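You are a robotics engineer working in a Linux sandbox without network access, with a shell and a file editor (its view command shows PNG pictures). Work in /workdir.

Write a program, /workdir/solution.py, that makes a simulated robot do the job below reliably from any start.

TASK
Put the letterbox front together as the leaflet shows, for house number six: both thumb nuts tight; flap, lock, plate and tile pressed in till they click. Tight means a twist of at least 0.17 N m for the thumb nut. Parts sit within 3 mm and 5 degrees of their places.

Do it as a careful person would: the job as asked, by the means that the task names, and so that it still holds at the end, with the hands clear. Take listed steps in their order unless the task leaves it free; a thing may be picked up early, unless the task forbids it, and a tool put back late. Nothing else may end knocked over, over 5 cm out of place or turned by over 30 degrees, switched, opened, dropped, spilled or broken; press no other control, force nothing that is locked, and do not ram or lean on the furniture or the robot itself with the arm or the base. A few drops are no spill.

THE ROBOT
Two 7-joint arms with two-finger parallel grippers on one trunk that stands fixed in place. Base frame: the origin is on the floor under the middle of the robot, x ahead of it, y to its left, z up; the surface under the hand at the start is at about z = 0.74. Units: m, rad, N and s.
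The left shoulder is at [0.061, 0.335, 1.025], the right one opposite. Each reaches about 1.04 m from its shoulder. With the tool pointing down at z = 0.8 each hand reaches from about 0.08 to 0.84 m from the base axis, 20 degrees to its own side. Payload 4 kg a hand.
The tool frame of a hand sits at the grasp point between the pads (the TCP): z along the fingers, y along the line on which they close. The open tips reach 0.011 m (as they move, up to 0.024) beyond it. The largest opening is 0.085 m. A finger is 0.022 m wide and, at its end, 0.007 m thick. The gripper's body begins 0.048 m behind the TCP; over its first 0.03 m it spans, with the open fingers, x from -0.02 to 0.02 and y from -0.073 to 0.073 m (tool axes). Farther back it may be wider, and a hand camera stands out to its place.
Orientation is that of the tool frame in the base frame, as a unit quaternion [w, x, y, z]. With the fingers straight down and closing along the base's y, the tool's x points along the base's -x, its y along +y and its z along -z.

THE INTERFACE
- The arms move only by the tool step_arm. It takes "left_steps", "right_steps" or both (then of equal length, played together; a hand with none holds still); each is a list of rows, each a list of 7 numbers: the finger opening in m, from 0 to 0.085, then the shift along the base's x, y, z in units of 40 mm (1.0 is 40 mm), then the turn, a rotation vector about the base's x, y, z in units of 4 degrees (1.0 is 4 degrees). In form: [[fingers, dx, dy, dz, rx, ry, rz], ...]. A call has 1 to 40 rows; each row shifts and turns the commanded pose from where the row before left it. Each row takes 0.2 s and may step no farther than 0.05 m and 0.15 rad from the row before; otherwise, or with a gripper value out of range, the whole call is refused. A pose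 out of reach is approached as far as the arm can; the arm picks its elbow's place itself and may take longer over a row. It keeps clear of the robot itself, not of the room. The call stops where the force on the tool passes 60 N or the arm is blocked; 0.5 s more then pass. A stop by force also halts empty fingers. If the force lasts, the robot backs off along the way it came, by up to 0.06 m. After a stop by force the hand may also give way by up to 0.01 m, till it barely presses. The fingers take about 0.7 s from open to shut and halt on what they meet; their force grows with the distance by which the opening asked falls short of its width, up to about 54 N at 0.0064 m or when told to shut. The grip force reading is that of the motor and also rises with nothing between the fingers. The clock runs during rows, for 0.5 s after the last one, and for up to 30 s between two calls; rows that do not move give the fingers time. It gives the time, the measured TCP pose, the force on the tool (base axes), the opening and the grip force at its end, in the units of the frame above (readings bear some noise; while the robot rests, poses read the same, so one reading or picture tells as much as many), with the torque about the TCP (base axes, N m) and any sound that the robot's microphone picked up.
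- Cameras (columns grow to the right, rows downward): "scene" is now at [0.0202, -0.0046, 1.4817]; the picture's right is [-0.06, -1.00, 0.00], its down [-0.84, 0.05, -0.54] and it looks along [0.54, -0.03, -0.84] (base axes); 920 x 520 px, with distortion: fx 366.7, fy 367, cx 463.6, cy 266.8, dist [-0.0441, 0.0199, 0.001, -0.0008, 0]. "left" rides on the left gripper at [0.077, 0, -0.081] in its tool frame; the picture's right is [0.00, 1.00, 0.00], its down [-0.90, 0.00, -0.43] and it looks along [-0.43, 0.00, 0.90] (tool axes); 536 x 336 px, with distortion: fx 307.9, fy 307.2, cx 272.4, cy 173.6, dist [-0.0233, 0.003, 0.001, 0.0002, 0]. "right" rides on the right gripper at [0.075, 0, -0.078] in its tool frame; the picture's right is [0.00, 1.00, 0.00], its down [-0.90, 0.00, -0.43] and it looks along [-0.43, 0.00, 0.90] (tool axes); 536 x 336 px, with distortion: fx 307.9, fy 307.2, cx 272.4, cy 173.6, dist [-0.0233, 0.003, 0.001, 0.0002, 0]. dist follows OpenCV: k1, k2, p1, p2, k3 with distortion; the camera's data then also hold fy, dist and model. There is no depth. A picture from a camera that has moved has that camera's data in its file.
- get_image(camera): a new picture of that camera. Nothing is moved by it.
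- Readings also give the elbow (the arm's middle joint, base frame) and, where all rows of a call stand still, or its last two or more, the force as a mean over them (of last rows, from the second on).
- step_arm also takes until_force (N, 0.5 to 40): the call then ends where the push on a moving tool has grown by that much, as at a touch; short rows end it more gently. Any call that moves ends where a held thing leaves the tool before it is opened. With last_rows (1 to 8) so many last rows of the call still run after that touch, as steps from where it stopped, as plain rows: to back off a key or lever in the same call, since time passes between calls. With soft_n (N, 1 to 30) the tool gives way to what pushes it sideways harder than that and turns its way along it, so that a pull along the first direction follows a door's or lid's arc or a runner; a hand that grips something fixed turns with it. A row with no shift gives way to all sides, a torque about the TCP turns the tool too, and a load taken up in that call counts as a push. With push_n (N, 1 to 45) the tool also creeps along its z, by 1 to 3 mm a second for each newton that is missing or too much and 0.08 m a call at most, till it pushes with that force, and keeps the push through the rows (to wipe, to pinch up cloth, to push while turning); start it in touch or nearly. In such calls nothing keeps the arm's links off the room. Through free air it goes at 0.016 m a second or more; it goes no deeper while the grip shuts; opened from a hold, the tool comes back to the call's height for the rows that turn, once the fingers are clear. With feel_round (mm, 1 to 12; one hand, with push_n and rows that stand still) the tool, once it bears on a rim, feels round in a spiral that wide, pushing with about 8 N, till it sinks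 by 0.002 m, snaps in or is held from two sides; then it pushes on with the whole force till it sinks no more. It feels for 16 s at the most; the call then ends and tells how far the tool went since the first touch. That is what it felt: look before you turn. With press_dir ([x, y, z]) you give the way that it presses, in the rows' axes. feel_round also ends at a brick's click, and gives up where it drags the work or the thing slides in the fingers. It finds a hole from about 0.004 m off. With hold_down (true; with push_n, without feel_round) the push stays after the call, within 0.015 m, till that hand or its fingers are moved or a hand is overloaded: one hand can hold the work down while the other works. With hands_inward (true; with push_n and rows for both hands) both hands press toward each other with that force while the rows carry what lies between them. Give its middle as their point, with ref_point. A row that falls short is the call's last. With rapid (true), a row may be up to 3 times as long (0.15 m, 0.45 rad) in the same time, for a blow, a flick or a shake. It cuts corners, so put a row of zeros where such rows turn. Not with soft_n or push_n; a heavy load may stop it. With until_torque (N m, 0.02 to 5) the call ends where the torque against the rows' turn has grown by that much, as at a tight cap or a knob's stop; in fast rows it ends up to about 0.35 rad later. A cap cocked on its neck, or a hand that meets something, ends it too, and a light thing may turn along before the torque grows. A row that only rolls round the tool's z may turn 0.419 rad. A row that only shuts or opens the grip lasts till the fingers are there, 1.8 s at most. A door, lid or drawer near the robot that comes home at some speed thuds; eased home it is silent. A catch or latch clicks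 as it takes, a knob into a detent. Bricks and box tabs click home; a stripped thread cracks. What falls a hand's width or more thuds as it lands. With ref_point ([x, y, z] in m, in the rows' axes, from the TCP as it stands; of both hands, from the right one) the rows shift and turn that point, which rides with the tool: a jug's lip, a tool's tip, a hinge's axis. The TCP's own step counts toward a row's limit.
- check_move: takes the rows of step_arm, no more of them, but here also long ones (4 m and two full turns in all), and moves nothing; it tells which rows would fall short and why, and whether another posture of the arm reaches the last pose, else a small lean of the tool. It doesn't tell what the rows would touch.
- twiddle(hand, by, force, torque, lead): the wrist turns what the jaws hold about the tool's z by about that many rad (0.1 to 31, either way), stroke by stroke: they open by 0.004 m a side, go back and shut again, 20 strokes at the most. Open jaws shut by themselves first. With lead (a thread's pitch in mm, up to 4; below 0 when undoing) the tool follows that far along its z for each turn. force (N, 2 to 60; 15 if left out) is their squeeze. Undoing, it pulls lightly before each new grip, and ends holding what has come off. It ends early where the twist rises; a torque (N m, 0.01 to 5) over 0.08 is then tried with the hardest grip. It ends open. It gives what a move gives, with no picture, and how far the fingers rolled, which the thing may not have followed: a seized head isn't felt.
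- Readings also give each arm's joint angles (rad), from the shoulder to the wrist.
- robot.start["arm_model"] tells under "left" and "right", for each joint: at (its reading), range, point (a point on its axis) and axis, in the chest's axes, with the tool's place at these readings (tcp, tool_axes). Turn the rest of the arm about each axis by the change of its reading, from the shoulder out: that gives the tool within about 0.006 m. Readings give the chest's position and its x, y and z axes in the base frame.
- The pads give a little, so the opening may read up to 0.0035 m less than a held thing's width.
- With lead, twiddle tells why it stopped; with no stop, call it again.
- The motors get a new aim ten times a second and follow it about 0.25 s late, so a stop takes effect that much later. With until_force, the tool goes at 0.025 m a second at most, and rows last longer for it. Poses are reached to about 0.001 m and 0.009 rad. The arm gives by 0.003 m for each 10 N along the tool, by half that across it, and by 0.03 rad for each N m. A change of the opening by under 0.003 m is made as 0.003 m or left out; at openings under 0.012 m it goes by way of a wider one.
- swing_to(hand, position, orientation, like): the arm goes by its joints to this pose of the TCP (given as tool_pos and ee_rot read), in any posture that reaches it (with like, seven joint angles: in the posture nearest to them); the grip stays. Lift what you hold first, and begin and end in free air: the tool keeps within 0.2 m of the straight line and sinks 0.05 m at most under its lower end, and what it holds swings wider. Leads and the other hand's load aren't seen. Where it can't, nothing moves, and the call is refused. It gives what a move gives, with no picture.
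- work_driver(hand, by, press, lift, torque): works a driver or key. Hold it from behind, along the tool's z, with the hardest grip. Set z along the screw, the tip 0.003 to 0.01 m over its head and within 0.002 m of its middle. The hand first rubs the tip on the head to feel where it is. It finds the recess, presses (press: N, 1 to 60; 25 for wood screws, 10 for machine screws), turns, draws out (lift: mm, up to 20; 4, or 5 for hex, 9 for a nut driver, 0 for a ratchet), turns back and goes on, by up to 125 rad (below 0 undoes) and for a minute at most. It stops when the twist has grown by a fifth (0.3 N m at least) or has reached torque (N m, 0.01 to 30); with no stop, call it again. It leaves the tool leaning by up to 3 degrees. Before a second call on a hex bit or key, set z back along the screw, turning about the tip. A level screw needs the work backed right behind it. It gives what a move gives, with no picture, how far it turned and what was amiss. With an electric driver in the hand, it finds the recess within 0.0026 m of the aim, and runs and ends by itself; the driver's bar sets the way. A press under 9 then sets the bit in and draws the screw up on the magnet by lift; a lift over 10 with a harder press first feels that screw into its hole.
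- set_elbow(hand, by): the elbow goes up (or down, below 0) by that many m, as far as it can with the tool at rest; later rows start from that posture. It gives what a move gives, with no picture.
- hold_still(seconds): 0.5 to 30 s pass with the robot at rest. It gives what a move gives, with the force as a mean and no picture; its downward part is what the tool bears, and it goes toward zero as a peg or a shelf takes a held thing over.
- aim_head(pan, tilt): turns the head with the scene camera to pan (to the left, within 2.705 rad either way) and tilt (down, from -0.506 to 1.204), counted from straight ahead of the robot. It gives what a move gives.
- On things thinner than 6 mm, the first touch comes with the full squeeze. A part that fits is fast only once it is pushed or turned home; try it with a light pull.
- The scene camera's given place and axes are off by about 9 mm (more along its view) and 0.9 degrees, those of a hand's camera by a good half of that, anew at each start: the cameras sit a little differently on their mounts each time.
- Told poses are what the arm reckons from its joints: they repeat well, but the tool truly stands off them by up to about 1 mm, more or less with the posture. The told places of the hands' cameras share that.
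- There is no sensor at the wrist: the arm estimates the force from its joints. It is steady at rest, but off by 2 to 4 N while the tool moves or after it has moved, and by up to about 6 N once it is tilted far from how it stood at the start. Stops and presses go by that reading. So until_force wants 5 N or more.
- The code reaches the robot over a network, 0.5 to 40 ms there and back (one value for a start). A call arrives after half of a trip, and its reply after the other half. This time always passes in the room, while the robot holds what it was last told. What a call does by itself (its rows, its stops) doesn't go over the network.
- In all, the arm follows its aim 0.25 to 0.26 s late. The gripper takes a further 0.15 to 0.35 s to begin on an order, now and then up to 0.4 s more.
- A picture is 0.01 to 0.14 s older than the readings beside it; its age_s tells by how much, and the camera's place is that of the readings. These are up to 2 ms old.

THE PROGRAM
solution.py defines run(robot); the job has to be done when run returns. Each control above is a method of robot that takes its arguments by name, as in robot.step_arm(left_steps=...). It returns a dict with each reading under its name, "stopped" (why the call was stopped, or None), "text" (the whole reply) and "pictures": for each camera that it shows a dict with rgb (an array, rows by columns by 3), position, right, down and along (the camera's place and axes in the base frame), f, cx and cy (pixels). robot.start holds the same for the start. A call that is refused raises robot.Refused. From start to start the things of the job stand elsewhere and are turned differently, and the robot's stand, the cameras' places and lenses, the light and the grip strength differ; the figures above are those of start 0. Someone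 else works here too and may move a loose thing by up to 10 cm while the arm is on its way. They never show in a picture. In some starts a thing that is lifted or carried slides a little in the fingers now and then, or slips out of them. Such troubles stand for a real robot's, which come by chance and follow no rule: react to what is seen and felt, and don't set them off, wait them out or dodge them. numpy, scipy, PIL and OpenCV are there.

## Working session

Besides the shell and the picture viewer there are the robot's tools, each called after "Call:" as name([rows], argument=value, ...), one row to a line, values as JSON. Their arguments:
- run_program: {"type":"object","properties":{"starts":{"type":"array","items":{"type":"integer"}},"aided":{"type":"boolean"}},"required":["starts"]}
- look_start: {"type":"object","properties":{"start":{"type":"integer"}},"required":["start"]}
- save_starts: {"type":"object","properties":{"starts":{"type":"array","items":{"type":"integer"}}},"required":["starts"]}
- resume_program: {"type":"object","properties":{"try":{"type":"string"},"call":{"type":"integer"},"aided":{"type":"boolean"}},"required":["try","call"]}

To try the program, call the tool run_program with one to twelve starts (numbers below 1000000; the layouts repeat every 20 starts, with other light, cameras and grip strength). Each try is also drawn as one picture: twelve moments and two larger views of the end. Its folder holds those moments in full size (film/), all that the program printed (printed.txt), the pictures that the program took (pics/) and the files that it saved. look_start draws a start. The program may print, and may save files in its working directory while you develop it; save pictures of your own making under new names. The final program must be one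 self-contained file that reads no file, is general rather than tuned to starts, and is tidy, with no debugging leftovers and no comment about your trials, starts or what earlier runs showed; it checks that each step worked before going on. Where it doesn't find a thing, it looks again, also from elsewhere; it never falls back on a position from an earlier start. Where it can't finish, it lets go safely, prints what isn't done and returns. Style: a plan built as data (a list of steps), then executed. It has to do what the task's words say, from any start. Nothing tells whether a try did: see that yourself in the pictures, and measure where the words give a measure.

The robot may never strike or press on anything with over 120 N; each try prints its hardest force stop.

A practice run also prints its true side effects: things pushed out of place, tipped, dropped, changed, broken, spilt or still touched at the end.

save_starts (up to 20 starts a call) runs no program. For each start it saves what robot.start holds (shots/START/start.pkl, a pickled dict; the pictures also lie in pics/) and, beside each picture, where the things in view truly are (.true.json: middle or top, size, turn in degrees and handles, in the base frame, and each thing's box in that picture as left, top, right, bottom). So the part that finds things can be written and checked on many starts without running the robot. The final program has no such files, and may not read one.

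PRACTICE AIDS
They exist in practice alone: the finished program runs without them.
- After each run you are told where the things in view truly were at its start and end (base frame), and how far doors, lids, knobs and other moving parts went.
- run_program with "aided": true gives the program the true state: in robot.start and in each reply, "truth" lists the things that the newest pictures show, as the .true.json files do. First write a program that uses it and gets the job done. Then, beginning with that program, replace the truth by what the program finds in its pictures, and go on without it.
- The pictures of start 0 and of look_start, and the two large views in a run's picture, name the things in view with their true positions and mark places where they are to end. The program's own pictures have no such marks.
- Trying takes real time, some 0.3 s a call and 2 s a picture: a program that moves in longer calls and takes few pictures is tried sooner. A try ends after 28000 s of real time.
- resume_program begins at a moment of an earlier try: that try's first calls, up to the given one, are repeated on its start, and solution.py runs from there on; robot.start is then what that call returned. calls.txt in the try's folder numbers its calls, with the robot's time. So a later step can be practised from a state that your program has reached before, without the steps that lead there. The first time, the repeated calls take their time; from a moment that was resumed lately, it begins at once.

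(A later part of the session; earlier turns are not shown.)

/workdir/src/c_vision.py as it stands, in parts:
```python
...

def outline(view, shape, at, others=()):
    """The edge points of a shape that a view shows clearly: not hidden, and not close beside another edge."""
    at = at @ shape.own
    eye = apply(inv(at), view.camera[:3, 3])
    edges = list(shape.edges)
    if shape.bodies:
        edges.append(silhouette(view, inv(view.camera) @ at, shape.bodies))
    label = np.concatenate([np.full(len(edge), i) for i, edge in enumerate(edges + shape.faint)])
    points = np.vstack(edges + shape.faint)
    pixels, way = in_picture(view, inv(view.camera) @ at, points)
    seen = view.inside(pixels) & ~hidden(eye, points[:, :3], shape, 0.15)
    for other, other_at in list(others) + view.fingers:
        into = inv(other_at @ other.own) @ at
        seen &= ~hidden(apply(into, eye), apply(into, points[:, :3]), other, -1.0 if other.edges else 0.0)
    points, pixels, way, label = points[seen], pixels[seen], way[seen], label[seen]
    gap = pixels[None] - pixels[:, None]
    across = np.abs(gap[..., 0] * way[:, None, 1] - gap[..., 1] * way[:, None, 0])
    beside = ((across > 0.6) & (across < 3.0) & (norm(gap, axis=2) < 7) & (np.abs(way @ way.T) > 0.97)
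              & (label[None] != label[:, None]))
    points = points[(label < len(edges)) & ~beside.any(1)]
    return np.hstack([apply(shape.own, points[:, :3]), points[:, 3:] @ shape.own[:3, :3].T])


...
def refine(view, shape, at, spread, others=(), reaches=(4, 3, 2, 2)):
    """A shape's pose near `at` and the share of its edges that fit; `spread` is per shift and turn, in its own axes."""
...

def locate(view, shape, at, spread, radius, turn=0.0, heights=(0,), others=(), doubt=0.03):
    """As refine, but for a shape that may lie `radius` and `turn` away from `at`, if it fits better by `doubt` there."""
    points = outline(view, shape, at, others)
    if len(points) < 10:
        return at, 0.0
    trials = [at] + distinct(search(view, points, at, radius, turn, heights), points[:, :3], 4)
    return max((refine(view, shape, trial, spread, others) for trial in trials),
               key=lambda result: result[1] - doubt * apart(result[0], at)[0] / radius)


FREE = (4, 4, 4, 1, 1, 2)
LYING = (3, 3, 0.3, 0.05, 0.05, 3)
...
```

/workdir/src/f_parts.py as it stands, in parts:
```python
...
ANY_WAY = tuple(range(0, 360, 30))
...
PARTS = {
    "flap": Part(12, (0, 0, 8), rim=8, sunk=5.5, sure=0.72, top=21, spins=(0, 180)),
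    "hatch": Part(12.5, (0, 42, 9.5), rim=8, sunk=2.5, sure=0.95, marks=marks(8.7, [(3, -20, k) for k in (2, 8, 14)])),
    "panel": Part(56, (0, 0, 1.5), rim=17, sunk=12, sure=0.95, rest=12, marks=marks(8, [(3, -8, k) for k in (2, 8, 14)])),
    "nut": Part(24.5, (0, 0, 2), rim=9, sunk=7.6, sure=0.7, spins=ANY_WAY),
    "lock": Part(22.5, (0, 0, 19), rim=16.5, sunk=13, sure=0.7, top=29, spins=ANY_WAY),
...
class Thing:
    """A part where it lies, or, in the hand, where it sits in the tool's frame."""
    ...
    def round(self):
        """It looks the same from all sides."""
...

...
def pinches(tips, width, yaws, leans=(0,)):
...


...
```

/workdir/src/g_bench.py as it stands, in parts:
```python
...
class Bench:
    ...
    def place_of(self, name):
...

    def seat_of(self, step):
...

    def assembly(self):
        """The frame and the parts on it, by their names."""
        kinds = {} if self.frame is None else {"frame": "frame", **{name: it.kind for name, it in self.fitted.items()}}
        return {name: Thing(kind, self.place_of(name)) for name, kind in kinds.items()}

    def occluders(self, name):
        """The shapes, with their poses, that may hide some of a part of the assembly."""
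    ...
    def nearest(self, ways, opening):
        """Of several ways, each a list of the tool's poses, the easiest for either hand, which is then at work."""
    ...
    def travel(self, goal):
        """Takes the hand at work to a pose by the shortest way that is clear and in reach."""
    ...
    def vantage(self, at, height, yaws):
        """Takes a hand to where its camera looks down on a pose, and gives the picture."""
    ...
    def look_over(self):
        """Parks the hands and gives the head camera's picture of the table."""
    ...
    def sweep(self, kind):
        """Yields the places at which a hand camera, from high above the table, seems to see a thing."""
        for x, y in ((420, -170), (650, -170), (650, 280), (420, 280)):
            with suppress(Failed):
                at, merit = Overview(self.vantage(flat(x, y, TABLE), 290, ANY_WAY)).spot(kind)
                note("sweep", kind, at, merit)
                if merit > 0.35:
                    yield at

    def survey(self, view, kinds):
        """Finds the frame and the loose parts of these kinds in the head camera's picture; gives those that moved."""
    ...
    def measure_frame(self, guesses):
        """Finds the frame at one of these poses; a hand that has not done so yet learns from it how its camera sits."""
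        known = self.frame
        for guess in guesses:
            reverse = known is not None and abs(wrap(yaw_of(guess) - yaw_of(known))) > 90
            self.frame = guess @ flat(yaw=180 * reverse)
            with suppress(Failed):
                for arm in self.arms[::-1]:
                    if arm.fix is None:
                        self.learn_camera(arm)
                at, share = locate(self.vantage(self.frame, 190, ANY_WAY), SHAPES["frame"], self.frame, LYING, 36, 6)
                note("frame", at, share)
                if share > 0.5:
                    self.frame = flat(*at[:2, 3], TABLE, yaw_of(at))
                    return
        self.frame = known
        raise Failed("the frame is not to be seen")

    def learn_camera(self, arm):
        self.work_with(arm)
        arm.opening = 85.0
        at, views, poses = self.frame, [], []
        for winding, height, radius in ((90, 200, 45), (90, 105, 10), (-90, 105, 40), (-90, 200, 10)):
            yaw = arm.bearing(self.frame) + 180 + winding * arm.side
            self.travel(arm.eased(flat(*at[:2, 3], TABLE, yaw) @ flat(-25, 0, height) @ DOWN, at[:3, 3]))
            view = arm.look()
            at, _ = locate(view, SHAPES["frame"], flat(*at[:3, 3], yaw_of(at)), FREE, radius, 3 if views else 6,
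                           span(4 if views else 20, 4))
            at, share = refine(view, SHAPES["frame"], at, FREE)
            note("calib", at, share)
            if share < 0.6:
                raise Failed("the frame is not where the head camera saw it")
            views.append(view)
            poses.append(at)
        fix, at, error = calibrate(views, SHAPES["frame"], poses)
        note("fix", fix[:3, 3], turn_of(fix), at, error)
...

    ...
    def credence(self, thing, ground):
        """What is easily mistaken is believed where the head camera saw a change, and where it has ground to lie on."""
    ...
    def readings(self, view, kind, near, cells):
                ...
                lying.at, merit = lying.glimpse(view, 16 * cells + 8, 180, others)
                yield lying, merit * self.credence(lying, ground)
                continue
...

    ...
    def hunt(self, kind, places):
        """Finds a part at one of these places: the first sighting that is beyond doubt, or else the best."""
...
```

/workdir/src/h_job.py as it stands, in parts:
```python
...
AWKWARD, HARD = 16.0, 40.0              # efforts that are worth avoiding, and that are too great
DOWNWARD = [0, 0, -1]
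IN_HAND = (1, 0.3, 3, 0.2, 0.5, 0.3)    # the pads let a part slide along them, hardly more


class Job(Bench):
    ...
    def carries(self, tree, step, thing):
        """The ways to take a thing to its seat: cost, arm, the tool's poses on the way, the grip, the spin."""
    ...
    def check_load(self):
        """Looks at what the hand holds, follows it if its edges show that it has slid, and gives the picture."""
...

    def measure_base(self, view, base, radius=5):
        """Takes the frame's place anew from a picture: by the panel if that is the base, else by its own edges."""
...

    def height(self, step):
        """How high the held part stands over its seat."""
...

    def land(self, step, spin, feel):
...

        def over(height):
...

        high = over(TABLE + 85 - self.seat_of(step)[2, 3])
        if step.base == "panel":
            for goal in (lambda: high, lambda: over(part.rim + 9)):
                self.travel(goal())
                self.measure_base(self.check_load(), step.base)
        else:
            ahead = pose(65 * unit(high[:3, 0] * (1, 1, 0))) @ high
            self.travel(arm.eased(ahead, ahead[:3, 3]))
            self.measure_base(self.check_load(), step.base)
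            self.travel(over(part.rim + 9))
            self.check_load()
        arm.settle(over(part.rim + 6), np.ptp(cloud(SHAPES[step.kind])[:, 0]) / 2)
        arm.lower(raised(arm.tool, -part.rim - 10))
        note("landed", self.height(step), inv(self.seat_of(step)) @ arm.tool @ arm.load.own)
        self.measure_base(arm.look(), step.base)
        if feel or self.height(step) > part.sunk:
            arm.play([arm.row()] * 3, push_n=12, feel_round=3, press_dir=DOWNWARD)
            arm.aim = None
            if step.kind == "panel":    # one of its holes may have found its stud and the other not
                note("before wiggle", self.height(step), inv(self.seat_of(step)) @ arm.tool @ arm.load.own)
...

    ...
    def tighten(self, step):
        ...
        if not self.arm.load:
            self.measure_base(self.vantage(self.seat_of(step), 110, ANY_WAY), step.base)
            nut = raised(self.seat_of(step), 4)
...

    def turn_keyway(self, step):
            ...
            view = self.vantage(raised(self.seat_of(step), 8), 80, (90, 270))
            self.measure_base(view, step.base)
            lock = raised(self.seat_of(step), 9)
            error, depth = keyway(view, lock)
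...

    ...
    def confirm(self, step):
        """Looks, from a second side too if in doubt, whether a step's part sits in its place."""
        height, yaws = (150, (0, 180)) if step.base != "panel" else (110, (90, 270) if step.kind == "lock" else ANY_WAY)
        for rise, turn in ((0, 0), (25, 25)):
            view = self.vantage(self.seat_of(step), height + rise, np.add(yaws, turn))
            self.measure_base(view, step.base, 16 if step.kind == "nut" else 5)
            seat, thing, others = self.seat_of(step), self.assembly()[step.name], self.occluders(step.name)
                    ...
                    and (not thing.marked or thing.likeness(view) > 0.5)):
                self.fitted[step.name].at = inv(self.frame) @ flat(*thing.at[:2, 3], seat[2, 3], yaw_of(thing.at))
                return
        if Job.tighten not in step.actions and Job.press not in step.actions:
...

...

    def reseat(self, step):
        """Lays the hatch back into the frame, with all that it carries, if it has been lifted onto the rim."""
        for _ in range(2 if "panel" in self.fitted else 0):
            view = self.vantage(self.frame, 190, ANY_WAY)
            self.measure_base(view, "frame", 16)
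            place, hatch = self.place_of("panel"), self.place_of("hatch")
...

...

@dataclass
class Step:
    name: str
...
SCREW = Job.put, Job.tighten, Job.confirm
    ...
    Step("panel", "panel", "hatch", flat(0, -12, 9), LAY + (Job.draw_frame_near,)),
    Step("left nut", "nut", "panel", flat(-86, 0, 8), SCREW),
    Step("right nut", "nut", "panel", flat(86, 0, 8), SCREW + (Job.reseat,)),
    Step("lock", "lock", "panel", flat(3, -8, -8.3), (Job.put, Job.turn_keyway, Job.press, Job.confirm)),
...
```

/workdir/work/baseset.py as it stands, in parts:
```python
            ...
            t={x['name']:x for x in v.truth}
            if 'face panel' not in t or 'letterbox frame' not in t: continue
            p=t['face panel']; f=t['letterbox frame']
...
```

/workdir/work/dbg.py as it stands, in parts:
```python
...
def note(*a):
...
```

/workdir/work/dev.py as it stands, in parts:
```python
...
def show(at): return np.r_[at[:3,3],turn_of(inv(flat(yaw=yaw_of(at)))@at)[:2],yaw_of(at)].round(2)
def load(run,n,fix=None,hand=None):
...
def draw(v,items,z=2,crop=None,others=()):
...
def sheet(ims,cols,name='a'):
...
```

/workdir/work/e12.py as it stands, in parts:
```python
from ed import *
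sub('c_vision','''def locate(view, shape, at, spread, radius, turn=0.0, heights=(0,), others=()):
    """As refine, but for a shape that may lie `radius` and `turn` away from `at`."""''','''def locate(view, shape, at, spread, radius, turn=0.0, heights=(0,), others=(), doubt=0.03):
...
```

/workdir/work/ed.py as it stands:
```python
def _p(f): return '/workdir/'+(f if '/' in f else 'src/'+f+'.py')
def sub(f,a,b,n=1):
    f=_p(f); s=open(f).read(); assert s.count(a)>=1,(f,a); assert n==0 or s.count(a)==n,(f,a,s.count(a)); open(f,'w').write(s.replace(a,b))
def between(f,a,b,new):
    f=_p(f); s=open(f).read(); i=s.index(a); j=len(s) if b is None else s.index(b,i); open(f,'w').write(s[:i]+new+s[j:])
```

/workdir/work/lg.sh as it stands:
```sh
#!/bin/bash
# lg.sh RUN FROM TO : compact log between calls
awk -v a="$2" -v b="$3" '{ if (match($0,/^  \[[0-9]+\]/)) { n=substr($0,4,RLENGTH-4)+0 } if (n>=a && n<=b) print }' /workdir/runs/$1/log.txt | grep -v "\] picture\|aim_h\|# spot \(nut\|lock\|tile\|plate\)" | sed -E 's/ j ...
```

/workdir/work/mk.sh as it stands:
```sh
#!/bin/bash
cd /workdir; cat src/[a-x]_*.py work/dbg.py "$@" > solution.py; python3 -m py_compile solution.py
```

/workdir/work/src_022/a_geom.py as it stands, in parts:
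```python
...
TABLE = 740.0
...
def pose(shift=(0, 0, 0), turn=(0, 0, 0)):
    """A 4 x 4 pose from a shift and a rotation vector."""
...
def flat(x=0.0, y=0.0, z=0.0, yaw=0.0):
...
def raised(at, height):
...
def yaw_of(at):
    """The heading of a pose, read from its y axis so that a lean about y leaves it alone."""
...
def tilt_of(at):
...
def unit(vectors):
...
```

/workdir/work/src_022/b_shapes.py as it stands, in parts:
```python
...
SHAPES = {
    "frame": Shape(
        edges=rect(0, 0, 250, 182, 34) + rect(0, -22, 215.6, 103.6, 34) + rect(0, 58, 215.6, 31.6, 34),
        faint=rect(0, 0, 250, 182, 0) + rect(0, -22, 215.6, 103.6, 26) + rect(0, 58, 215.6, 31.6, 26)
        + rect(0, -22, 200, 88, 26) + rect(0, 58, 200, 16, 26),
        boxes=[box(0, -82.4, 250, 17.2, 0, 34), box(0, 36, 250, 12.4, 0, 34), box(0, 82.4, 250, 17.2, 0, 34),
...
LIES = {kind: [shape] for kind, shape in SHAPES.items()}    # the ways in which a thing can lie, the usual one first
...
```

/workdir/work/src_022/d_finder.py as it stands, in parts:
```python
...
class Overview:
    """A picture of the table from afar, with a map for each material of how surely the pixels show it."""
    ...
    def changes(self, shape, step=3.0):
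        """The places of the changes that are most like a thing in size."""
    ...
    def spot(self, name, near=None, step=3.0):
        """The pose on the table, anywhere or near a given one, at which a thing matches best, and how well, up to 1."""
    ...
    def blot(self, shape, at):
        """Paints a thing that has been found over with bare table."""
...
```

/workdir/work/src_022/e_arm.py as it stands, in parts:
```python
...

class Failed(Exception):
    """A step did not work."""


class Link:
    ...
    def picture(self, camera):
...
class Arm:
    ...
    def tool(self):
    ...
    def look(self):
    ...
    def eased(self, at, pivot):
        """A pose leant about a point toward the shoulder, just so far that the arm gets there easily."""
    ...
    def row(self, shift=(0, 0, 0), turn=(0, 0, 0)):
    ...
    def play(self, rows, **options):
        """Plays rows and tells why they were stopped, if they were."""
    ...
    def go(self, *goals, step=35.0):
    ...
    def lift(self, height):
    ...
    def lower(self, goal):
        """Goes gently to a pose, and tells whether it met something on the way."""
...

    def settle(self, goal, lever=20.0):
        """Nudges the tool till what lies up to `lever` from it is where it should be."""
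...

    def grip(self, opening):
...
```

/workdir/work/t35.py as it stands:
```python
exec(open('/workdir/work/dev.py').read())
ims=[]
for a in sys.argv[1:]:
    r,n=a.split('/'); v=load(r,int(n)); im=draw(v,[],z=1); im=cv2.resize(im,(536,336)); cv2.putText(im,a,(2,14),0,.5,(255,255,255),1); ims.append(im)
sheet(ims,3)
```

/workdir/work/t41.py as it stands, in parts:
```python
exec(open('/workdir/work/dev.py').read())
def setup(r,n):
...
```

```bash
cd /workdir; rm -rf work/src_023; cp -r src work/src_023; cd work; cat > e16.py <<'E'
from ed import *
sub('c_vision',"others=(), doubt=0.03):\n    \"\"\"As refine, but for a shape that may lie `radius` and `turn` away from `at`, if it fits better by `doubt` there.\"\"\"",
 "others=()):\n    \"\"\"As refine, but for a shape that may lie `radius` and `turn` away from `at`, if it fits clearly better there.\"\"\"")
sub('c_vision',"result[1] - doubt * apart","result[1] - 0.07 * apart")
between('h_job',"    def measure_base(self","    def height(self",'')
sub('g_bench','''    def learn_camera(self, arm):''','''    def follow_frame(self, view, radius=5):
        """Takes the frame's place anew from a picture."""
        at, share = locate(view, SHAPES["frame"], self.frame, LYING, radius, radius / 4, (0,), self.occluders("frame"))
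        note("base", at, share)
        if share < 0.5:
            raise Failed("the frame is not where it was")
        self.frame = flat(*at[:2, 3], TABLE, yaw_of(at))

    def learn_camera(self, arm):''')
sub('g_bench','''    def assembly(self):''','''    def record(self, name, at):
        """Notes where a fitted part has been seen to sit."""
        self.fitted[name].at = inv(self.frame) @ flat(*at[:2, 3], self.place_of(name)[2, 3], yaw_of(at))

    def assembly(self):''')
between('h_job','''        high = over(TABLE + 85''','''        arm.settle(over(part.rim + 6)''','''        high = over(TABLE + 85 - self.seat_of(step)[2, 3])
        if arm.load.long:   # it would hide the frame
            high = pose(65 * unit(high[:3, 0] * (1, 1, 0))) @ high
            high = arm.eased(high, high[:3, 3])
        self.travel(high)
        self.follow_frame(self.check_load())
        self.travel(over(part.rim + 9))
        view = self.check_load()
        if not arm.load.long:
            self.follow_frame(view)
''')
sub('h_job','self.measure_base(arm.look(), step.base)','self.follow_frame(arm.look())')
sub('h_job','self.measure_base(self.vantage(self.seat_of(step), 110, ANY_WAY), step.base)','self.follow_frame(self.vantage(self.seat_of(step), 110, ANY_WAY))')
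sub('h_job','self.measure_base(view, step.base)\n','self.follow_frame(view)\n')
sub('h_job','self.measure_base(view, step.base, 16 if','self.follow_frame(view, 16 if')
sub('h_job','''(150, (0, 180)) if step.base != "panel" else (110''','''(150, (0, 180)) if self.fitted[step.name].long else (110''')
sub('h_job','''self.fitted[step.name].at = inv(self.frame) @ flat(*thing.at[:2, 3], seat[2, 3], yaw_of(thing.at))
                return''','''return self.record(step.name, thing.at)''')
between('h_job','''    def reseat(self''','''@dataclass
class Step''','''    def check_panel(self, step):
        """Measures where the panel sits on its studs, and puts the hatch right if that has been lifted onto the rim."""
        for _ in range(3 if "panel" in self.fitted else 0):
            view, others = self.measure_frame([self.frame]), self.occluders("panel")
            place = self.place_of("panel")
            at, share = locate(view, SHAPES["panel"], place, FREE, 8, 3, (0, 4), others)
            note("reseat", inv(place) @ at, share)
            if share < 0.5:
                return
            if tilt_of(at) < 1.2:
                level = flat(*at[:2, 3], place[2, 3], yaw_of(at))
                self.record("panel", refine(view, SHAPES["panel"], level, LYING, others)[0])
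                note("panel in frame", self.fitted["panel"].at)
                return
            self.lay_back(at @ inv(place))

    def lay_back(self, off):
        """Takes the hatch, which is off its place by a pose, and lays it back into the frame with all that it carries."""
        part, hatch = PARTS["hatch"], self.place_of("hatch")
        start, end = self.nearest(lambda arm: [[off @ hatch @ grip.at, hatch @ grip.at] for grip in
                                               pinches(part.tips, part.width, (0, 180), (0, -16, 16))], part.width + 14)
        arm = self.arm
        self.travel(raised(start, 25))
        if not arm.lower(raised(start, 2)):
            arm.grip(0)
            arm.go(raised(start, 8), raised(end, 14), step=8)
            arm.lower(raised(end, -2))
            if arm.tool[2, 3] > end[2, 3] + part.sunk:
                arm.feel()
            arm.grip(part.width + 14)
        arm.lift(45)

    def recover(self, step, kinds):
        """Looks over the table anew after a mishap, and for a step's part wherever it is, unless that is in its place."""
        self.loose = [thing for thing in self.loose if thing is not self.wanted]
        moved = self.survey(self.look_over(), kinds)
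        lost = [thing for thing in moved if thing.kind == step.kind and step.name not in self.fitted]
        self.loose = [thing for thing in self.loose if thing not in lost]
        self.check_panel(step)
        if step.name not in self.fitted:
            places = [thing.at for thing in lost + [self.wanted] if thing]
            places += [self.bias @ at for at in self.overview.changes(LIES[step.kind][0])]
            self.hunt(step.kind, itertools.chain(places, self.sweep(step.kind)))


''')
sub('h_job','''            arm.play([arm.row()] * 3, push_n=12, feel_round=3, press_dir=DOWNWARD)
            arm.aim = None
            if step.kind''','''            arm.feel()
            if step.kind''')
sub('h_job','DOWNWARD = [0, 0, -1]\n','')
sub('e_arm','''class Failed(Exception):''','''DOWNWARD = [0, 0, -1]


class Failed(Exception):''')
sub('e_arm','''    def settle(self''','''    def feel(self):
        """Presses what the hand holds on the rim of a hole, and feels round till it sinks in."""
        self.play([self.row()] * 3, push_n=12, feel_round=3, press_dir=DOWNWARD)
        self.aim = None

    def settle(self''')
sub('h_job','''"panel", flat(-86, 0, 8), SCREW)''','''"hatch", flat(-86, -12, 17), SCREW)''')
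sub('h_job','''"panel", flat(86, 0, 8), SCREW + (Job.reseat,))''','''"hatch", flat(86, -12, 17), SCREW + (Job.check_panel,))''')
sub('g_bench','''"""Finds the frame at one of these poses; a hand that has not done so yet learns from it how its camera sits."""''',
 '''"""Finds the frame at one of these poses, and gives the picture; at first each hand learns how its camera sits."""''')
sub('g_bench','''                at, share = locate(self.vantage(self.frame, 190, ANY_WAY), SHAPES["frame"], self.frame, LYING, 36, 6)''',
'''                view = self.vantage(self.frame, 190, ANY_WAY)
                at, share = locate(view, SHAPES["frame"], self.frame, LYING, 36, 6)''')
sub('g_bench','''                    self.frame = flat(*at[:2, 3], TABLE, yaw_of(at))
                    return
''','''                    self.frame = flat(*at[:2, 3], TABLE, yaw_of(at))
                    return view
''')
sub('g_bench','''                at, merit = Overview(self.vantage(flat(x, y, TABLE), 290, ANY_WAY)).spot(kind)
''','''                overview = Overview(self.vantage(flat(x, y, TABLE), 290, ANY_WAY))
                for thing in self.others(Thing(kind, flat())):
                    overview.blot(thing.shape, thing.at)
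                at, merit = overview.spot(kind)
''')
sub('g_bench','yield lying, merit * self.credence(lying, ground)','yield lying, merit ** 2 * self.credence(lying, ground)')
E
python3 e16.py; cd ..; bash work/mk.sh; python3 work/nl.py 023_start55 60 420 panel | cut -c1-170 | head -90
```

```text
   TRUTH@61 [([333, 282, 756], 0)]
64 landed 1.74 [-0.7 0.9 1.7 0.0 -0.2 -179.9]
[70] 155.1 step_ l  [440.1 23.6 799.2 -0.1 -0.1 87.6] F [-2.7, 6.9, 23.7] w 12.0 ['heard: snap']
70 pushed 1.30 [-2.7 6.9 23.7] -1.00 1
76 confirm flap [-1.2 -1.0 0.1 0.0 0.0 -0.0] 0.54 2.51 0.57 None
76 STEP hatch
83 sight hatch [469.9 323.7 740.0 -0.0 0.0 83.7] 1.44 24
86 sight hatch [469.4 325.3 740.6 -0.0 0.0 83.7] 1.00 8
102 landed 8.44 [0.5 0.1 8.4 -0.2 -0.1 -0.2]
[104] 209.4 step_ l {'push_n': 12, 'feel_round': 3, 'press_dir': [0, 0, -1]} [400.8 27.8 801.4 4.9 0.2 87.2] F [-0.4, 0.5, -1.1] w 12.8 ['the left tool went since the fir
104 felt 4.42 [-1.4 -4.6 4.4 -4.9 -0.2 -2.2]
109 SLID 3.62
113 landed 11.76 [-0.3 0.1 11.8 0.1 0.0 -0.3]
[115] 224.5 step_ l {'push_n': 12, 'feel_round': 3, 'press_dir': [0, 0, -1]} [401.0 28.6 801.2 3.8 -0.0 87.8] F [-0.1, 0.8, -1.6] w 12.8 ['the left tool went since the fi
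115 felt 6.96 [-1.6 -2.7 7.0 -3.7 0.0 -1.8]
118 SLID -3.07
120 SLID 3.35
124 landed 12.07 [0.2 0.6 12.1 -0.0 -0.1 -0.0]
[126] 243.8 step_ l {'push_n': 12, 'feel_round': 3, 'press_dir': [0, 0, -1]} [397.1 28.5 805.9 1.8 0.0 89.5] F [1.1, -1.9, -1.1] w 12.8 ['the left tool went since the fir
126 felt 10.41 [0.1 -4.8 10.4 -1.7 0.1 -0.2]
127 FAILED hatch the hatch does not go in
142 spot panel [335.7 287.8 740.0 0.0 0.0 85.0] 0.92 True
145 recognise hatch 0 [469.4 326.1 740.0 -0.0 0.0 84.7] False 1.47 [473.7 338.2 740.0 0.0 0.0 85.0] 2
148 recognise hatch 0 [469.1 325.8 740.1 -0.0 0.0 84.6] False 1.47 [469.4 326.1 740.0 -0.0 0.0 84.7] 1
151 sight hatch [469.0 326.5 740.7 -0.0 0.0 84.6] 1.00 8
159 SLID -8.74
161 SLID -5.45
164 landed -0.19 [0.4 0.3 -0.2 -0.3 -0.5 -0.1]
170 confirm hatch [-0.4 0.2 0.2 -0.0 0.0 -0.4] 0.79 2.66 0.98 0.88
170 STEP panel
177 sight panel [333.1 281.3 752.1 0.0 -0.0 -95.6] 1.43 24
182 sight panel [332.0 281.7 752.4 0.0 -0.0 -95.5] 0.77 8
   TRUTH@187 [([332, 282, 756], 0)]
   TRUTH@190 [([350, 93, 828], 0)]
   TRUTH@192 [([347, 29, 804], 0)]
196 landed 11.89 [0.0 -0.5 11.9 0.1 -0.1 -0.0]
   TRUTH@197 [([347, 29, 790], 0)]
   TRUTH@202 [([347, 29, 783], 2)]
202 confirm panel [2.2 1.3 0.1 0.0 -0.0 1.0] 0.59 4.44 1.92 0.83
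205 confirm panel [0.7 2.1 0.1 0.0 -0.0 1.3] 0.68 4.70 1.86 0.82
205 FAILED panel the panel does not lie in its place
213 spot panel [601.0 228.0 740.0 0.0 0.0 35.0] 0.21 False
216 recognise panel 0 [347.8 27.2 779.4 0.3 -2.8 -90.8] True 1.28 [346.3 28.8 775.0 0.0 0.0 -91.6] 2
219 recognise panel 0 [347.3 27.0 780.6 -0.2 -2.2 -91.0] True 1.20 [347.8 27.2 779.4 0.3 -2.8 -90.8] 1
222 sight panel [348.1 27.6 779.6 0.8 -1.9 -91.1] 0.88 8
226 FAILED panel the fingers did not close on the panel
   TRUTH@232 [([348, 28, 783], 2)]
235 spot panel [601.0 228.0 740.0 0.0 0.0 35.0] 0.21 False
238 recognise panel 0 [348.1 27.2 779.7 1.5 -2.3 -91.2] True 1.30 [348.1 27.6 779.6 0.8 -1.9 -91.1] 2
241 recognise panel 0 [347.4 27.9 778.1 -0.1 -1.6 -91.3] True 1.17 [348.1 27.2 779.7 1.5 -2.3 -91.2] 1
244 sight panel [348.9 27.4 779.8 0.9 -1.9 -91.4] 0.86 8
248 FAILED panel the fingers did not close on the panel
257 spot panel [601.0 228.0 740.0 0.0 0.0 35.0] 0.21 False
260 recognise panel 0 [348.1 27.1 779.6 1.0 -2.7 -91.0] True 1.35 [348.9 27.4 779.8 0.9 -1.9 -91.4] 2
263 recognise panel 0 [347.7 28.0 778.0 0.4 -1.6 -91.3] True 1.20 [348.1 27.1 779.6 1.0 -2.7 -91.0] 1
263 drag panel [-12.5 -21.7 0.0] 24.81 [347.6 27.3 786.0]
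   TRUTH@271 [([347, 26, 783], 2)]
271 recognise panel 0 [348.4 25.4 781.2 1.5 -2.9 -90.9] True 1.18 [335.2 6.4 785.3 0.6 -6.1 -91.3] 2
274 recognise panel 0 [347.2 25.8 778.3 0.6 -1.7 -91.3] True 1.17 [348.4 25.4 781.2 1.5 -2.9 -90.9] 1
277 sight panel [347.8 25.3 779.6 1.7 -2.0 -91.3] 0.85 8
[282] 627.8 step_ l  [344.5 24.8 831.5 -1.6 1.8 88.6] F [0.2, 1.3, -0.9] w 36.8 ['stopped in row 3 (left hand): the held thing left the tool; the commanded pose is now th
282 FAILED panel the left hand did not get clear: stopped in row 3 (left hand): the held thing left the tool; the commanded pose 
292 spot panel [598.0 225.0 740.0 0.0 0.0 35.0] 0.21 False
295 recognise panel 0 [348.5 26.2 782.9 0.0 0.0 -92.0] True 1.06 [347.3 24.4 809.8 1.6 -1.9 -91.2] 2
298 recognise panel 0 [346.4 26.2 778.1 0.3 -1.8 -91.3] True 1.18 [348.5 26.2 782.9 0.0 0.0 -92.0] 1
301 sight panel [347.4 25.4 779.7 1.6 -2.0 -91.3] 0.85 8
305 FAILED panel the fingers did not close on the panel
   TRUTH@311 [([348, 26, 783], 2)]
314 spot panel [601.0 228.0 740.0 0.0 0.0 35.0] 0.22 False
317 recognise panel 0 [348.1 25.3 779.7 1.2 -2.3 -91.3] True 1.32 [347.4 25.4 779.7 1.6 -2.0 -91.3] 2
320 recognise panel 0 [347.7 25.9 778.3 0.0 -1.7 -91.4] True 1.25 [348.1 25.3 779.7 1.2 -2.3 -91.3] 1
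323 sight panel [348.8 25.4 779.5 1.1 -2.1 -91.3] 0.87 8
327 FAILED panel the fingers did not close on the panel
336 spot panel [601.0 228.0 740.0 0.0 0.0 35.0] 0.21 False
339 recognise panel 0 [348.2 25.1 779.5 1.1 -2.3 -91.2] True 1.31 [348.8 25.4 779.5 1.1 -2.1 -91.3] 2
342 recognise panel 0 [347.5 26.0 778.0 0.7 -1.7 -91.3] True 1.22 [348.2 25.1 779.5 1.1 -2.3 -91.2] 1
342 drag panel [-12.5 21.7 0.0] 24.82 [347.4 25.3 786.0]
   TRUTH@350 [([347, 29, 780], 0)]
350 recognise panel 0 [349.6 25.4 785.2 8.1 -2.5 -90.6] True 1.02 [335.0 47.7 785.2 0.1 6.1 -91.3] 2
353 recognise panel 0 [347.0 28.7 775.0 0.0 0.0 -91.3] True 1.21 [349.6 25.4 785.2 8.1 -2.5 -90.6] 1
356 sight panel [347.6 28.3 776.2 0.5 -0.1 -91.4] 0.83 8
   TRUTH@368 [([481, 319, 744], 0)]
368 recognise panel 0 [480.9 317.8 740.0 -0.0 -0.0 -74.8] False 1.27 [482.1 318.5 740.5 0.6 0.0 -75.0] 2
371 recognise panel 0 [481.0 317.7 739.9 0.0 -0.0 -74.8] False 1.26 [480.9 317.8 740.0 -0.0 -0.0 -74.8] 1
374 sight panel [481.5 318.1 739.9 0.0 -0.0 -74.8] 0.92 8
   TRUTH@384 [([345, -37, 830], 0)]
   TRUTH@386 [([345, 30, 805], 0)]
390 landed 1.20 [0.5 0.5 1.2 0.3 0.0 0.4]
   TRUTH@391 [([347, 29, 780], 0)]
396 confirm panel [-0.5 0.0 0.0 0.0 0.0 0.5] 0.81 0.61 0.57 0.96
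```

```bash
cd /workdir; bash work/lg.sh 023_start55 84 128 230; bash work/lg.sh 023_start55 183 228 230; python3 work/t35.py 023_start55/90 023_start55/96 023_start55/98 023_start55/103 023_start55/109 023_start55/114 023_start55/197 023_start55/202 023_start55/222 2>&1 | tail -1; ls runs/023_start55/p{09,10,11}?.pkl | xargs -n1 basename | tr '\n' ' '
```

```text
[85] 177.1 l  [428.1 328.1 801.7 0.2 0.0 -96.8] F [0.8, 1.2, 0.1] w 26.0 
# sight hatch [469.4 325.3 740.6 -0.0 0.0 83.7] 1.00 8
[87] 178.0 l  [427.5 329.8 796.5 0.2 0.0 -96.3] F [-0.4, 0.4, 0.4] w 26.0 
[88] 180.3 l UF [428.3 330.2 774.0 0.2 0.0 -96.3] F [0.0, 1.2, 0.8] w 26.0 
[89] 181.2 l  [427.1 330.4 774.0 -0.4 -0.1 -96.3] F [-0.1, 1.2, 0.7] w 26.0 
[90] 182.2 l  [428.0 330.3 773.8 0.2 0.0 -96.3] F [0.2, 1.1, -0.1] w 26.0 
[91] 183.1 l  [427.3 329.3 775.2 0.2 0.0 -96.3] F [0.0, 0.3, -0.2] w 26.0 
[92] 184.4 l  [426.9 329.2 775.2 0.1 0.1 -95.8] F [0.9, 0.7, 0.8] w 12.8 
# gripped hatch [468.6 326.6 740.6 -0.0 0.0 83.0] 0.54 offset [2.1 1.1 -0.7 0.2 0.0 -1.2]
[94] 185.5 l  [428.0 329.5 804.6 -0.1 -0.1 -95.8] F [-0.5, -0.8, -3.1] w 12.8 
[95] 192.2 l  [401.1 -37.9 860.2 0.1 0.2 89.0] F [-0.2, 0.1, -3.2] w 12.8 
# held hatch [-0.0 -0.1 -0.1 0.0 0.1 0.1] 0.54
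# base frame [382.4 26.0 739.9 -0.0 0.0 -91.9] 0.97
[97] 195.0 l  [402.0 28.2 817.4 0.1 0.2 89.0] F [-0.6, 0.0, -2.9] w 12.8 
# held hatch [-0.0 -0.1 -0.1 0.0 0.0 0.1] 0.56
[99] 195.9 l  [402.2 28.1 816.5 0.1 0.2 89.0] F [-0.5, 0.9, -3.4] w 12.8 
[100] 196.8 l  [401.9 27.4 815.2 0.0 -0.3 89.6] F [0.7, 1.8, -3.0] w 12.8 
[101] 197.8 l  [402.3 27.5 814.2 0.3 0.2 89.0] F [1.3, -0.2, -3.2] w 12.8 
[102] 199.2 l UF [402.3 27.3 808.9 0.3 0.2 89.0] F [0.7, -0.4, -3.5] w 12.8 ["stopped in row 5 (left hand): touch
# landed 8.44 [0.5 0.1 8.4 -0.2 -0.1 -0.2]
# base frame [382.8 26.1 740.2 -0.0 -0.0 -91.8] 0.92
[104] 209.4 l {'push_n': 12, 'feel_round': 3, 'press_dir': [0, 0, -1]} [400.8 27.8 801.4 4.9 0.2 87.2] F [-0.4, 0.5, -1.1] w 12.8 ['the left tool went since the first touch: [-0.0018, 0.0005, -0.0075]', 'stopped in row 3 (left han
# felt 4.42 [-1.4 -4.6 4.4 -4.9 -0.2 -2.2]
[105] 210.3 l  [401.6 27.6 816.0 4.7 0.3 87.2] F [-0.5, 0.4, -3.0] w 12.8 
[106] 213.0 l  [401.3 -37.2 860.3 0.2 0.0 89.2] F [-0.9, 1.4, -3.9] w 12.8 
# held hatch [-0.0 -0.0 -0.1 0.0 0.0 0.1] 0.55
# base frame [381.2 26.4 739.9 -0.0 0.0 -91.6] 0.99
[108] 215.8 l  [400.9 28.8 817.5 0.4 0.1 89.7] F [-0.5, 0.4, -3.9] w 12.8 
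# held hatch [0.2 -0.1 3.6 0.0 -0.1 -0.1] 0.62
# SLID 3.62
[110] 216.8 l  [400.8 27.8 812.6 -0.0 0.2 89.7] F [-0.2, 1.3, -3.2] w 12.8 
[111] 217.7 l  [401.2 27.9 811.7 -0.0 0.2 89.7] F [-0.7, 0.3, -3.6] w 12.8 
[112] 218.6 l  [401.3 29.0 812.0 -0.2 0.2 89.2] F [-0.1, 0.8, -2.8] w 12.8 
[113] 219.7 l UF [400.9 28.4 808.9 -0.1 0.1 89.2] F [-0.4, 1.4, -0.2] w 12.8 ["stopped in row 3 (left hand): touch
# landed 11.76 [-0.3 0.1 11.8 0.1 0.0 -0.3]
# base frame [382.0 26.4 740.0 -0.0 -0.0 -91.6] 0.88
[115] 224.5 l {'push_n': 12, 'feel_round': 3, 'press_dir': [0, 0, -1]} [401.0 28.6 801.2 3.8 -0.0 87.8] F [-0.1, 0.8, -1.6] w 12.8 ['the left tool went since the first touch: [-0.0002, 0.0003, -0.0076]', 'stopped in row 3 (left ha
# felt 6.96 [-1.6 -2.7 7.0 -3.7 0.0 -1.8]
[116] 225.4 l  [400.9 28.7 815.9 3.8 -0.0 87.8] F [-0.1, 0.8, -2.7] w 12.8 
[117] 228.2 l  [401.8 -37.0 855.9 0.2 0.3 89.5] F [-0.4, 0.4, -2.9] w 12.8 
# held hatch [0.3 0.0 -3.1 0.0 0.1 0.1] 0.57
# SLID -3.07
# base frame [380.7 26.7 740.0 -0.0 0.0 -91.5] 0.98
[119] 231.0 l  [400.7 28.7 817.8 0.2 -0.2 89.7] F [1.3, 0.8, -2.5] w 12.8 
# held hatch [0.4 -0.1 3.4 -0.0 -0.2 -0.0] 0.62
# SLID 3.35
[121] 231.9 l  [400.1 29.0 813.3 0.2 -0.2 89.7] F [0.5, 0.6, -2.2] w 12.8 
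[122] 232.8 l  [400.3 28.7 811.7 -0.0 0.3 89.7] F [0.9, 0.5, -2.1] w 12.8 
[123] 233.8 l  [400.7 28.8 810.7 -0.0 0.3 89.7] F [1.0, 1.0, -2.2] w 12.8 
[124] 234.9 l UF [401.1 28.5 808.8 0.1 0.2 89.6] F [-0.2, -0.4, -3.0] w 12.8 ["stopped in row 3 (left hand): touch
# landed 12.07 [0.2 0.6 12.1 -0.0 -0.1 -0.0]
# base frame [381.3 26.7 740.1 -0.0 0.0 -91.5] 0.85
[126] 243.8 l {'push_n': 12, 'feel_round': 3, 'press_dir': [0, 0, -1]} [397.1 28.5 805.9 1.8 0.0 89.5] F [1.1, -1.9, -1.1] w 12.8 ['the left tool went since the first touch: [-0.0038, 0.0, -0.0025]', 'stopped in row 3 (left hand):
# felt 10.41 [0.1 -4.8 10.4 -1.7 0.1 -0.2]
[127] 244.7 l  [396.8 28.2 821.4 1.6 0.0 89.5] F [0.4, 0.9, -2.6] w 12.8 
# FAILED hatch the hatch does not go in 
[128] 245.4 l  [397.0 28.1 821.5 1.6 0.0 89.6] F [0.4, 0.9, -2.7] w 12.8 
[183] 349.0 r  [332.4 281.4 786.9 0.0 0.0 -95.6] F [-0.7, -1.2, 0.1] w 70.4 
[184] 351.3 r UF [331.9 281.4 763.9 0.0 0.0 -95.6] F [0.1, -0.6, 0.9] w 70.4 
[185] 352.2 r  [331.7 281.5 765.4 -0.0 0.2 -95.6] F [0.2, 0.6, -0.2] w 70.4 
[186] 353.8 r  [331.7 282.4 765.4 -0.0 0.2 -95.6] F [0.1, -0.1, 0.7] w 56.0 
# gripped panel [331.5 282.1 752.5 0.0 -0.0 -95.4] 0.82 offset [0.5 -0.6 -0.3 -0.1 -0.1 0.2]
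[188] 355.0 r  [331.1 282.5 795.5 -0.0 0.2 -95.6] F [-1.6, -0.8, -3.7] w 56.0 
[189] 358.5 r  [349.6 92.9 837.5 -0.2 0.2 -91.9] F [-1.1, -0.1, -2.9] w 56.0 
# held panel [0.0 -0.0 -0.1 0.0 -0.1 0.0] 0.66
# base frame [380.8 27.5 740.0 -0.0 -0.0 -91.2] 0.99
[191] 361.1 r  [347.2 29.1 813.7 0.2 -0.1 -91.5] F [0.6, -1.0, -1.4] w 56.0 
# held panel [-0.2 -0.0 0.4 -0.0 0.3 0.2] 0.76
[193] 362.1 r  [348.0 29.0 812.5 0.2 0.2 -91.8] F [-2.0, -1.9, -1.9] w 56.0 
[194] 363.1 r  [346.4 29.2 811.4 0.1 0.1 -91.8] F [-0.7, -0.8, -2.4] w 56.0 
[195] 364.0 r  [347.6 29.1 811.2 0.2 0.0 -91.8] F [-0.9, -1.2, -2.7] w 56.0 
[196] 365.7 r UF [346.7 29.0 799.8 0.1 0.1 -91.8] F [-2.8, -0.3, -1.7] w 56.0 ["stopped in row 6 (right hand): touch
# landed 11.89 [0.0 -0.5 11.9 0.1 -0.1 -0.0]
# base frame [380.1 27.5 740.1 -0.0 0.0 -91.3] 0.93
[198] 366.9 r  [346.8 29.0 799.9 0.1 0.1 -91.8] F [-2.2, -0.5, 0.1] w 64.4 
[199] 368.2 r  [347.1 29.0 844.9 0.2 0.1 -91.8] F [-0.9, 0.1, 0.3] w 64.4 
# chose right 1.34 [(34, 534, 61)]
[201] 370.8 r  [346.9 63.9 924.6 -0.3 0.2 -91.8] F [0.0, -0.6, 0.3] w 85.2 
# base frame [380.2 27.4 740.0 -0.0 -0.0 -91.2] 0.97
# confirm panel [2.2 1.3 0.1 0.0 -0.0 1.0] 0.59 4.44 1.92 0.83
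# chose right 1.40 [(58, 534, 64)]
[204] 373.3 r  [333.5 60.4 950.3 0.0 0.0 -66.4] F [-2.6, -1.6, -0.3] w 85.2 
# base frame [380.0 27.6 740.1 -0.0 -0.0 -91.2] 1.00
# confirm panel [0.7 2.1 0.1 0.0 -0.0 1.3] 0.68 4.70 1.86 0.82
# FAILED panel the panel does not lie in its place 
[206] 374.2 r  [333.5 60.5 950.6 -0.0 0.0 -66.5] F [-2.7, -1.4, -0.2] w 85.2 
[207] 381.0 r  [299.1 -480.7 1080.1 0.2 0.1 90.0] F [-1.0, 0.3, 0.1] w 85.2 
[208] 383.4 swing r  [299.8 -479.9 1079.6 0.2 0.1 90.0] F [0.4, -0.7, -1.4] w 85.2 
# spot frame [388.0 30.0 740.0 0.0 0.0 85.0] 0.82
# chose left 1.88 [(64, 506, 59)]
[212] 391.2 l  [415.6 42.9 930.3 0.2 -0.1 -155.0] F [0.2, 1.5, -0.2] w 85.2 
# frame [380.8 26.1 739.9 0.0 -0.0 -91.4] 0.80
# spot panel [601.0 228.0 740.0 0.0 0.0 35.0] 0.21 False
# chose left 1.24 [(72, 488, 60)]
[215] 395.1 l  [376.9 46.9 949.7 -0.2 0.3 -150.0] F [0.6, 1.8, 0.4] w 85.2 
# recognise panel 0 [347.8 27.2 779.4 0.3 -2.8 -90.8] True 1.28 [346.3 28.8 775.0 0.0 0.0 -91.6] 2
# chose left 1.55 [(-41, 495, 58)]
[218] 418.6 l  [346.6 -7.4 929.0 -0.1 -0.2 89.3] F [0.6, 0.5, 0.3] w 85.2 
# recognise panel 0 [347.3 27.0 780.6 -0.2 -2.2 -91.0] True 1.20 [347.8 27.2 779.4 0.3 -2.8 -90.8] 1
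# direct 8.21 True 0
# chose left 12.43 [(-44, 428, 37), (-44, 421, 32), (-73, 429, 35), (-73, 422, 28)]
[221] 433.3 l  [347.0 29.0 835.8 0.3 2.4 89.0] F [-0.2, 1.6, 0.8] w 70.0 
# sight panel [348.1 27.6 779.6 0.8 -1.9 -91.1] 0.88 8
[223] 434.3 l  [348.0 29.4 828.7 -0.7 1.9 89.0] F [1.3, 1.2, 0.4] w 70.0 
[224] 437.0 l UF [348.2 27.8 804.0 -0.9 1.9 89.0] F [0.2, 0.1, 0.6] w 70.0 ["stopped in row 11 (left hand): touch
[225] 437.9 l  [347.9 28.3 808.6 -0.9 1.9 88.9] F [-0.9, 0.9, 0.2] w 70.0 
[226] 439.4 l  [346.1 27.7 811.2 -0.5 1.9 88.4] F [-5.0, 1.3, 8.1] w 0.0 
# FAILED panel the fingers did not close on the panel 
[227] 441.0 l  [346.3 27.6 811.7 -0.3 1.9 88.4] F [-0.2, 0.5, 2.0] w 10.0 
[228] 442.1 l  [346.1 28.1 871.8 -0.6 2.0 87.9] F [0.1, 1.3, 0.8] w 10.0 
IndexError: list index out of range
p093.pkl p096.pkl p098.pkl p103.pkl p107.pkl p109.pkl p114.pkl p118.pkl 
```

```bash
cd /workdir; grep -n "^  \[\(104\|115\|126\)\]" runs/023_start55/log.txt | cut -c150-520; cat > work/t45.py <<'E'
exec(open('/workdir/work/dev.py').read())
ims=[]
for a in sys.argv[1:]:
    r,n=a.split('/'); v=load(r,int(n)); st=v.state
    items=[('frame',st['frame'])]
    if st['load']: items.append((LIES[st['load'][0]][st['load'][2]],v.tool@st['load'][1]))
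    im=draw(v,items,z=1.5); cv2.putText(im,a,(2,14),0,.5,(255,255,255),1); ims.append(im)
    print(a,[(x['name'],np.round(np.array(x['centre'])*1000).tolist(),x['yaw'],x['tilt']) for x in v.truth if x['name'] in ('letterbox frame',) or st['load'] and st['load'][0] in x['name']], show(items[-1][1]), show(st['frame']))
sheet(ims,2)
E
python3 work/t45.py 023_start55/93 023_start55/96 023_start55/98 023_start55/103 023_start55/109 023_start55/114 | cut -c1-330
```

```text
1.0 -1.0 1.7 0.9 1.1 0.2] ['the left tool went since the first touch: [-0.0018, 0.0005, -0.0075]', 'stopped in row 3 (left hand): it sank and bears again, or is held from two sides; the commanded pose is now the measured one']
 1.0 -1.0 1.7 0.9 1.0 0.2] ['the left tool went since the first touch: [-0.0002, 0.0003, -0.0076]', 'stopped in row 3 (left hand): it sank and bears again, or is held from two sides; the commanded pose is now the measured one']
0.9 -1.0 1.8 0.9 1.0 0.1] ['the left tool went since the first touch: [-0.0038, 0.0, -0.0025]', 'stopped in row 3 (left hand): it sank and bears again, or is held from two sides; the commanded pose is now the measured one']
023_start55/93 [('letterbox frame', [382.0, 27.0, 757.0], -93.0, 0)] [382.21  25.38 740.     0.     0.   -91.82] [382.21  25.38 740.     0.     0.   -91.82]
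023_start55/96 [('letterbox frame', [382.0, 27.0, 757.0], -93.0, 0), ('letterbox hatch', [360.0, -38.0, 838.0], -91.0, 0)] [359.38 -38.92 825.56  -0.01  -0.15 -92.12] [382.21  25.38 740.     0.     0.   -91.82]
023_start55/98 [('letterbox frame', [382.0, 27.0, 757.0], -93.0, 0), ('letterbox hatch', [360.0, 27.0, 795.0], -91.0, 0)] [360.28  27.18 782.76  -0.01  -0.15 -92.12] [382.36  26.04 740.     0.     0.   -91.94]
023_start55/103 [('letterbox frame', [382.0, 27.0, 757.0], -93.0, 0), ('letterbox hatch', [361.0, 27.0, 787.0], -91.0, 0)] [360.43  26.33 774.44  -0.25  -0.08 -92.12] [382.36  26.04 740.     0.     0.   -91.94]
023_start55/109 [('letterbox frame', [381.0, 27.0, 757.0], -92.0, 0), ('letterbox hatch', [359.0, 28.0, 796.0], -90.0, 0)] [359.    27.4  783.09  -0.34   0.   -91.48] [381.17  26.43 740.     0.     0.   -91.63]
023_start55/114 [('letterbox frame', [381.0, 27.0, 757.0], -92.0, 0), ('letterbox hatch', [359.0, 28.0, 787.0], -91.0, 0)] [359.25  27.35 777.76   0.15   0.01 -91.96] [381.17  26.43 740.     0.     0.   -91.63]
```

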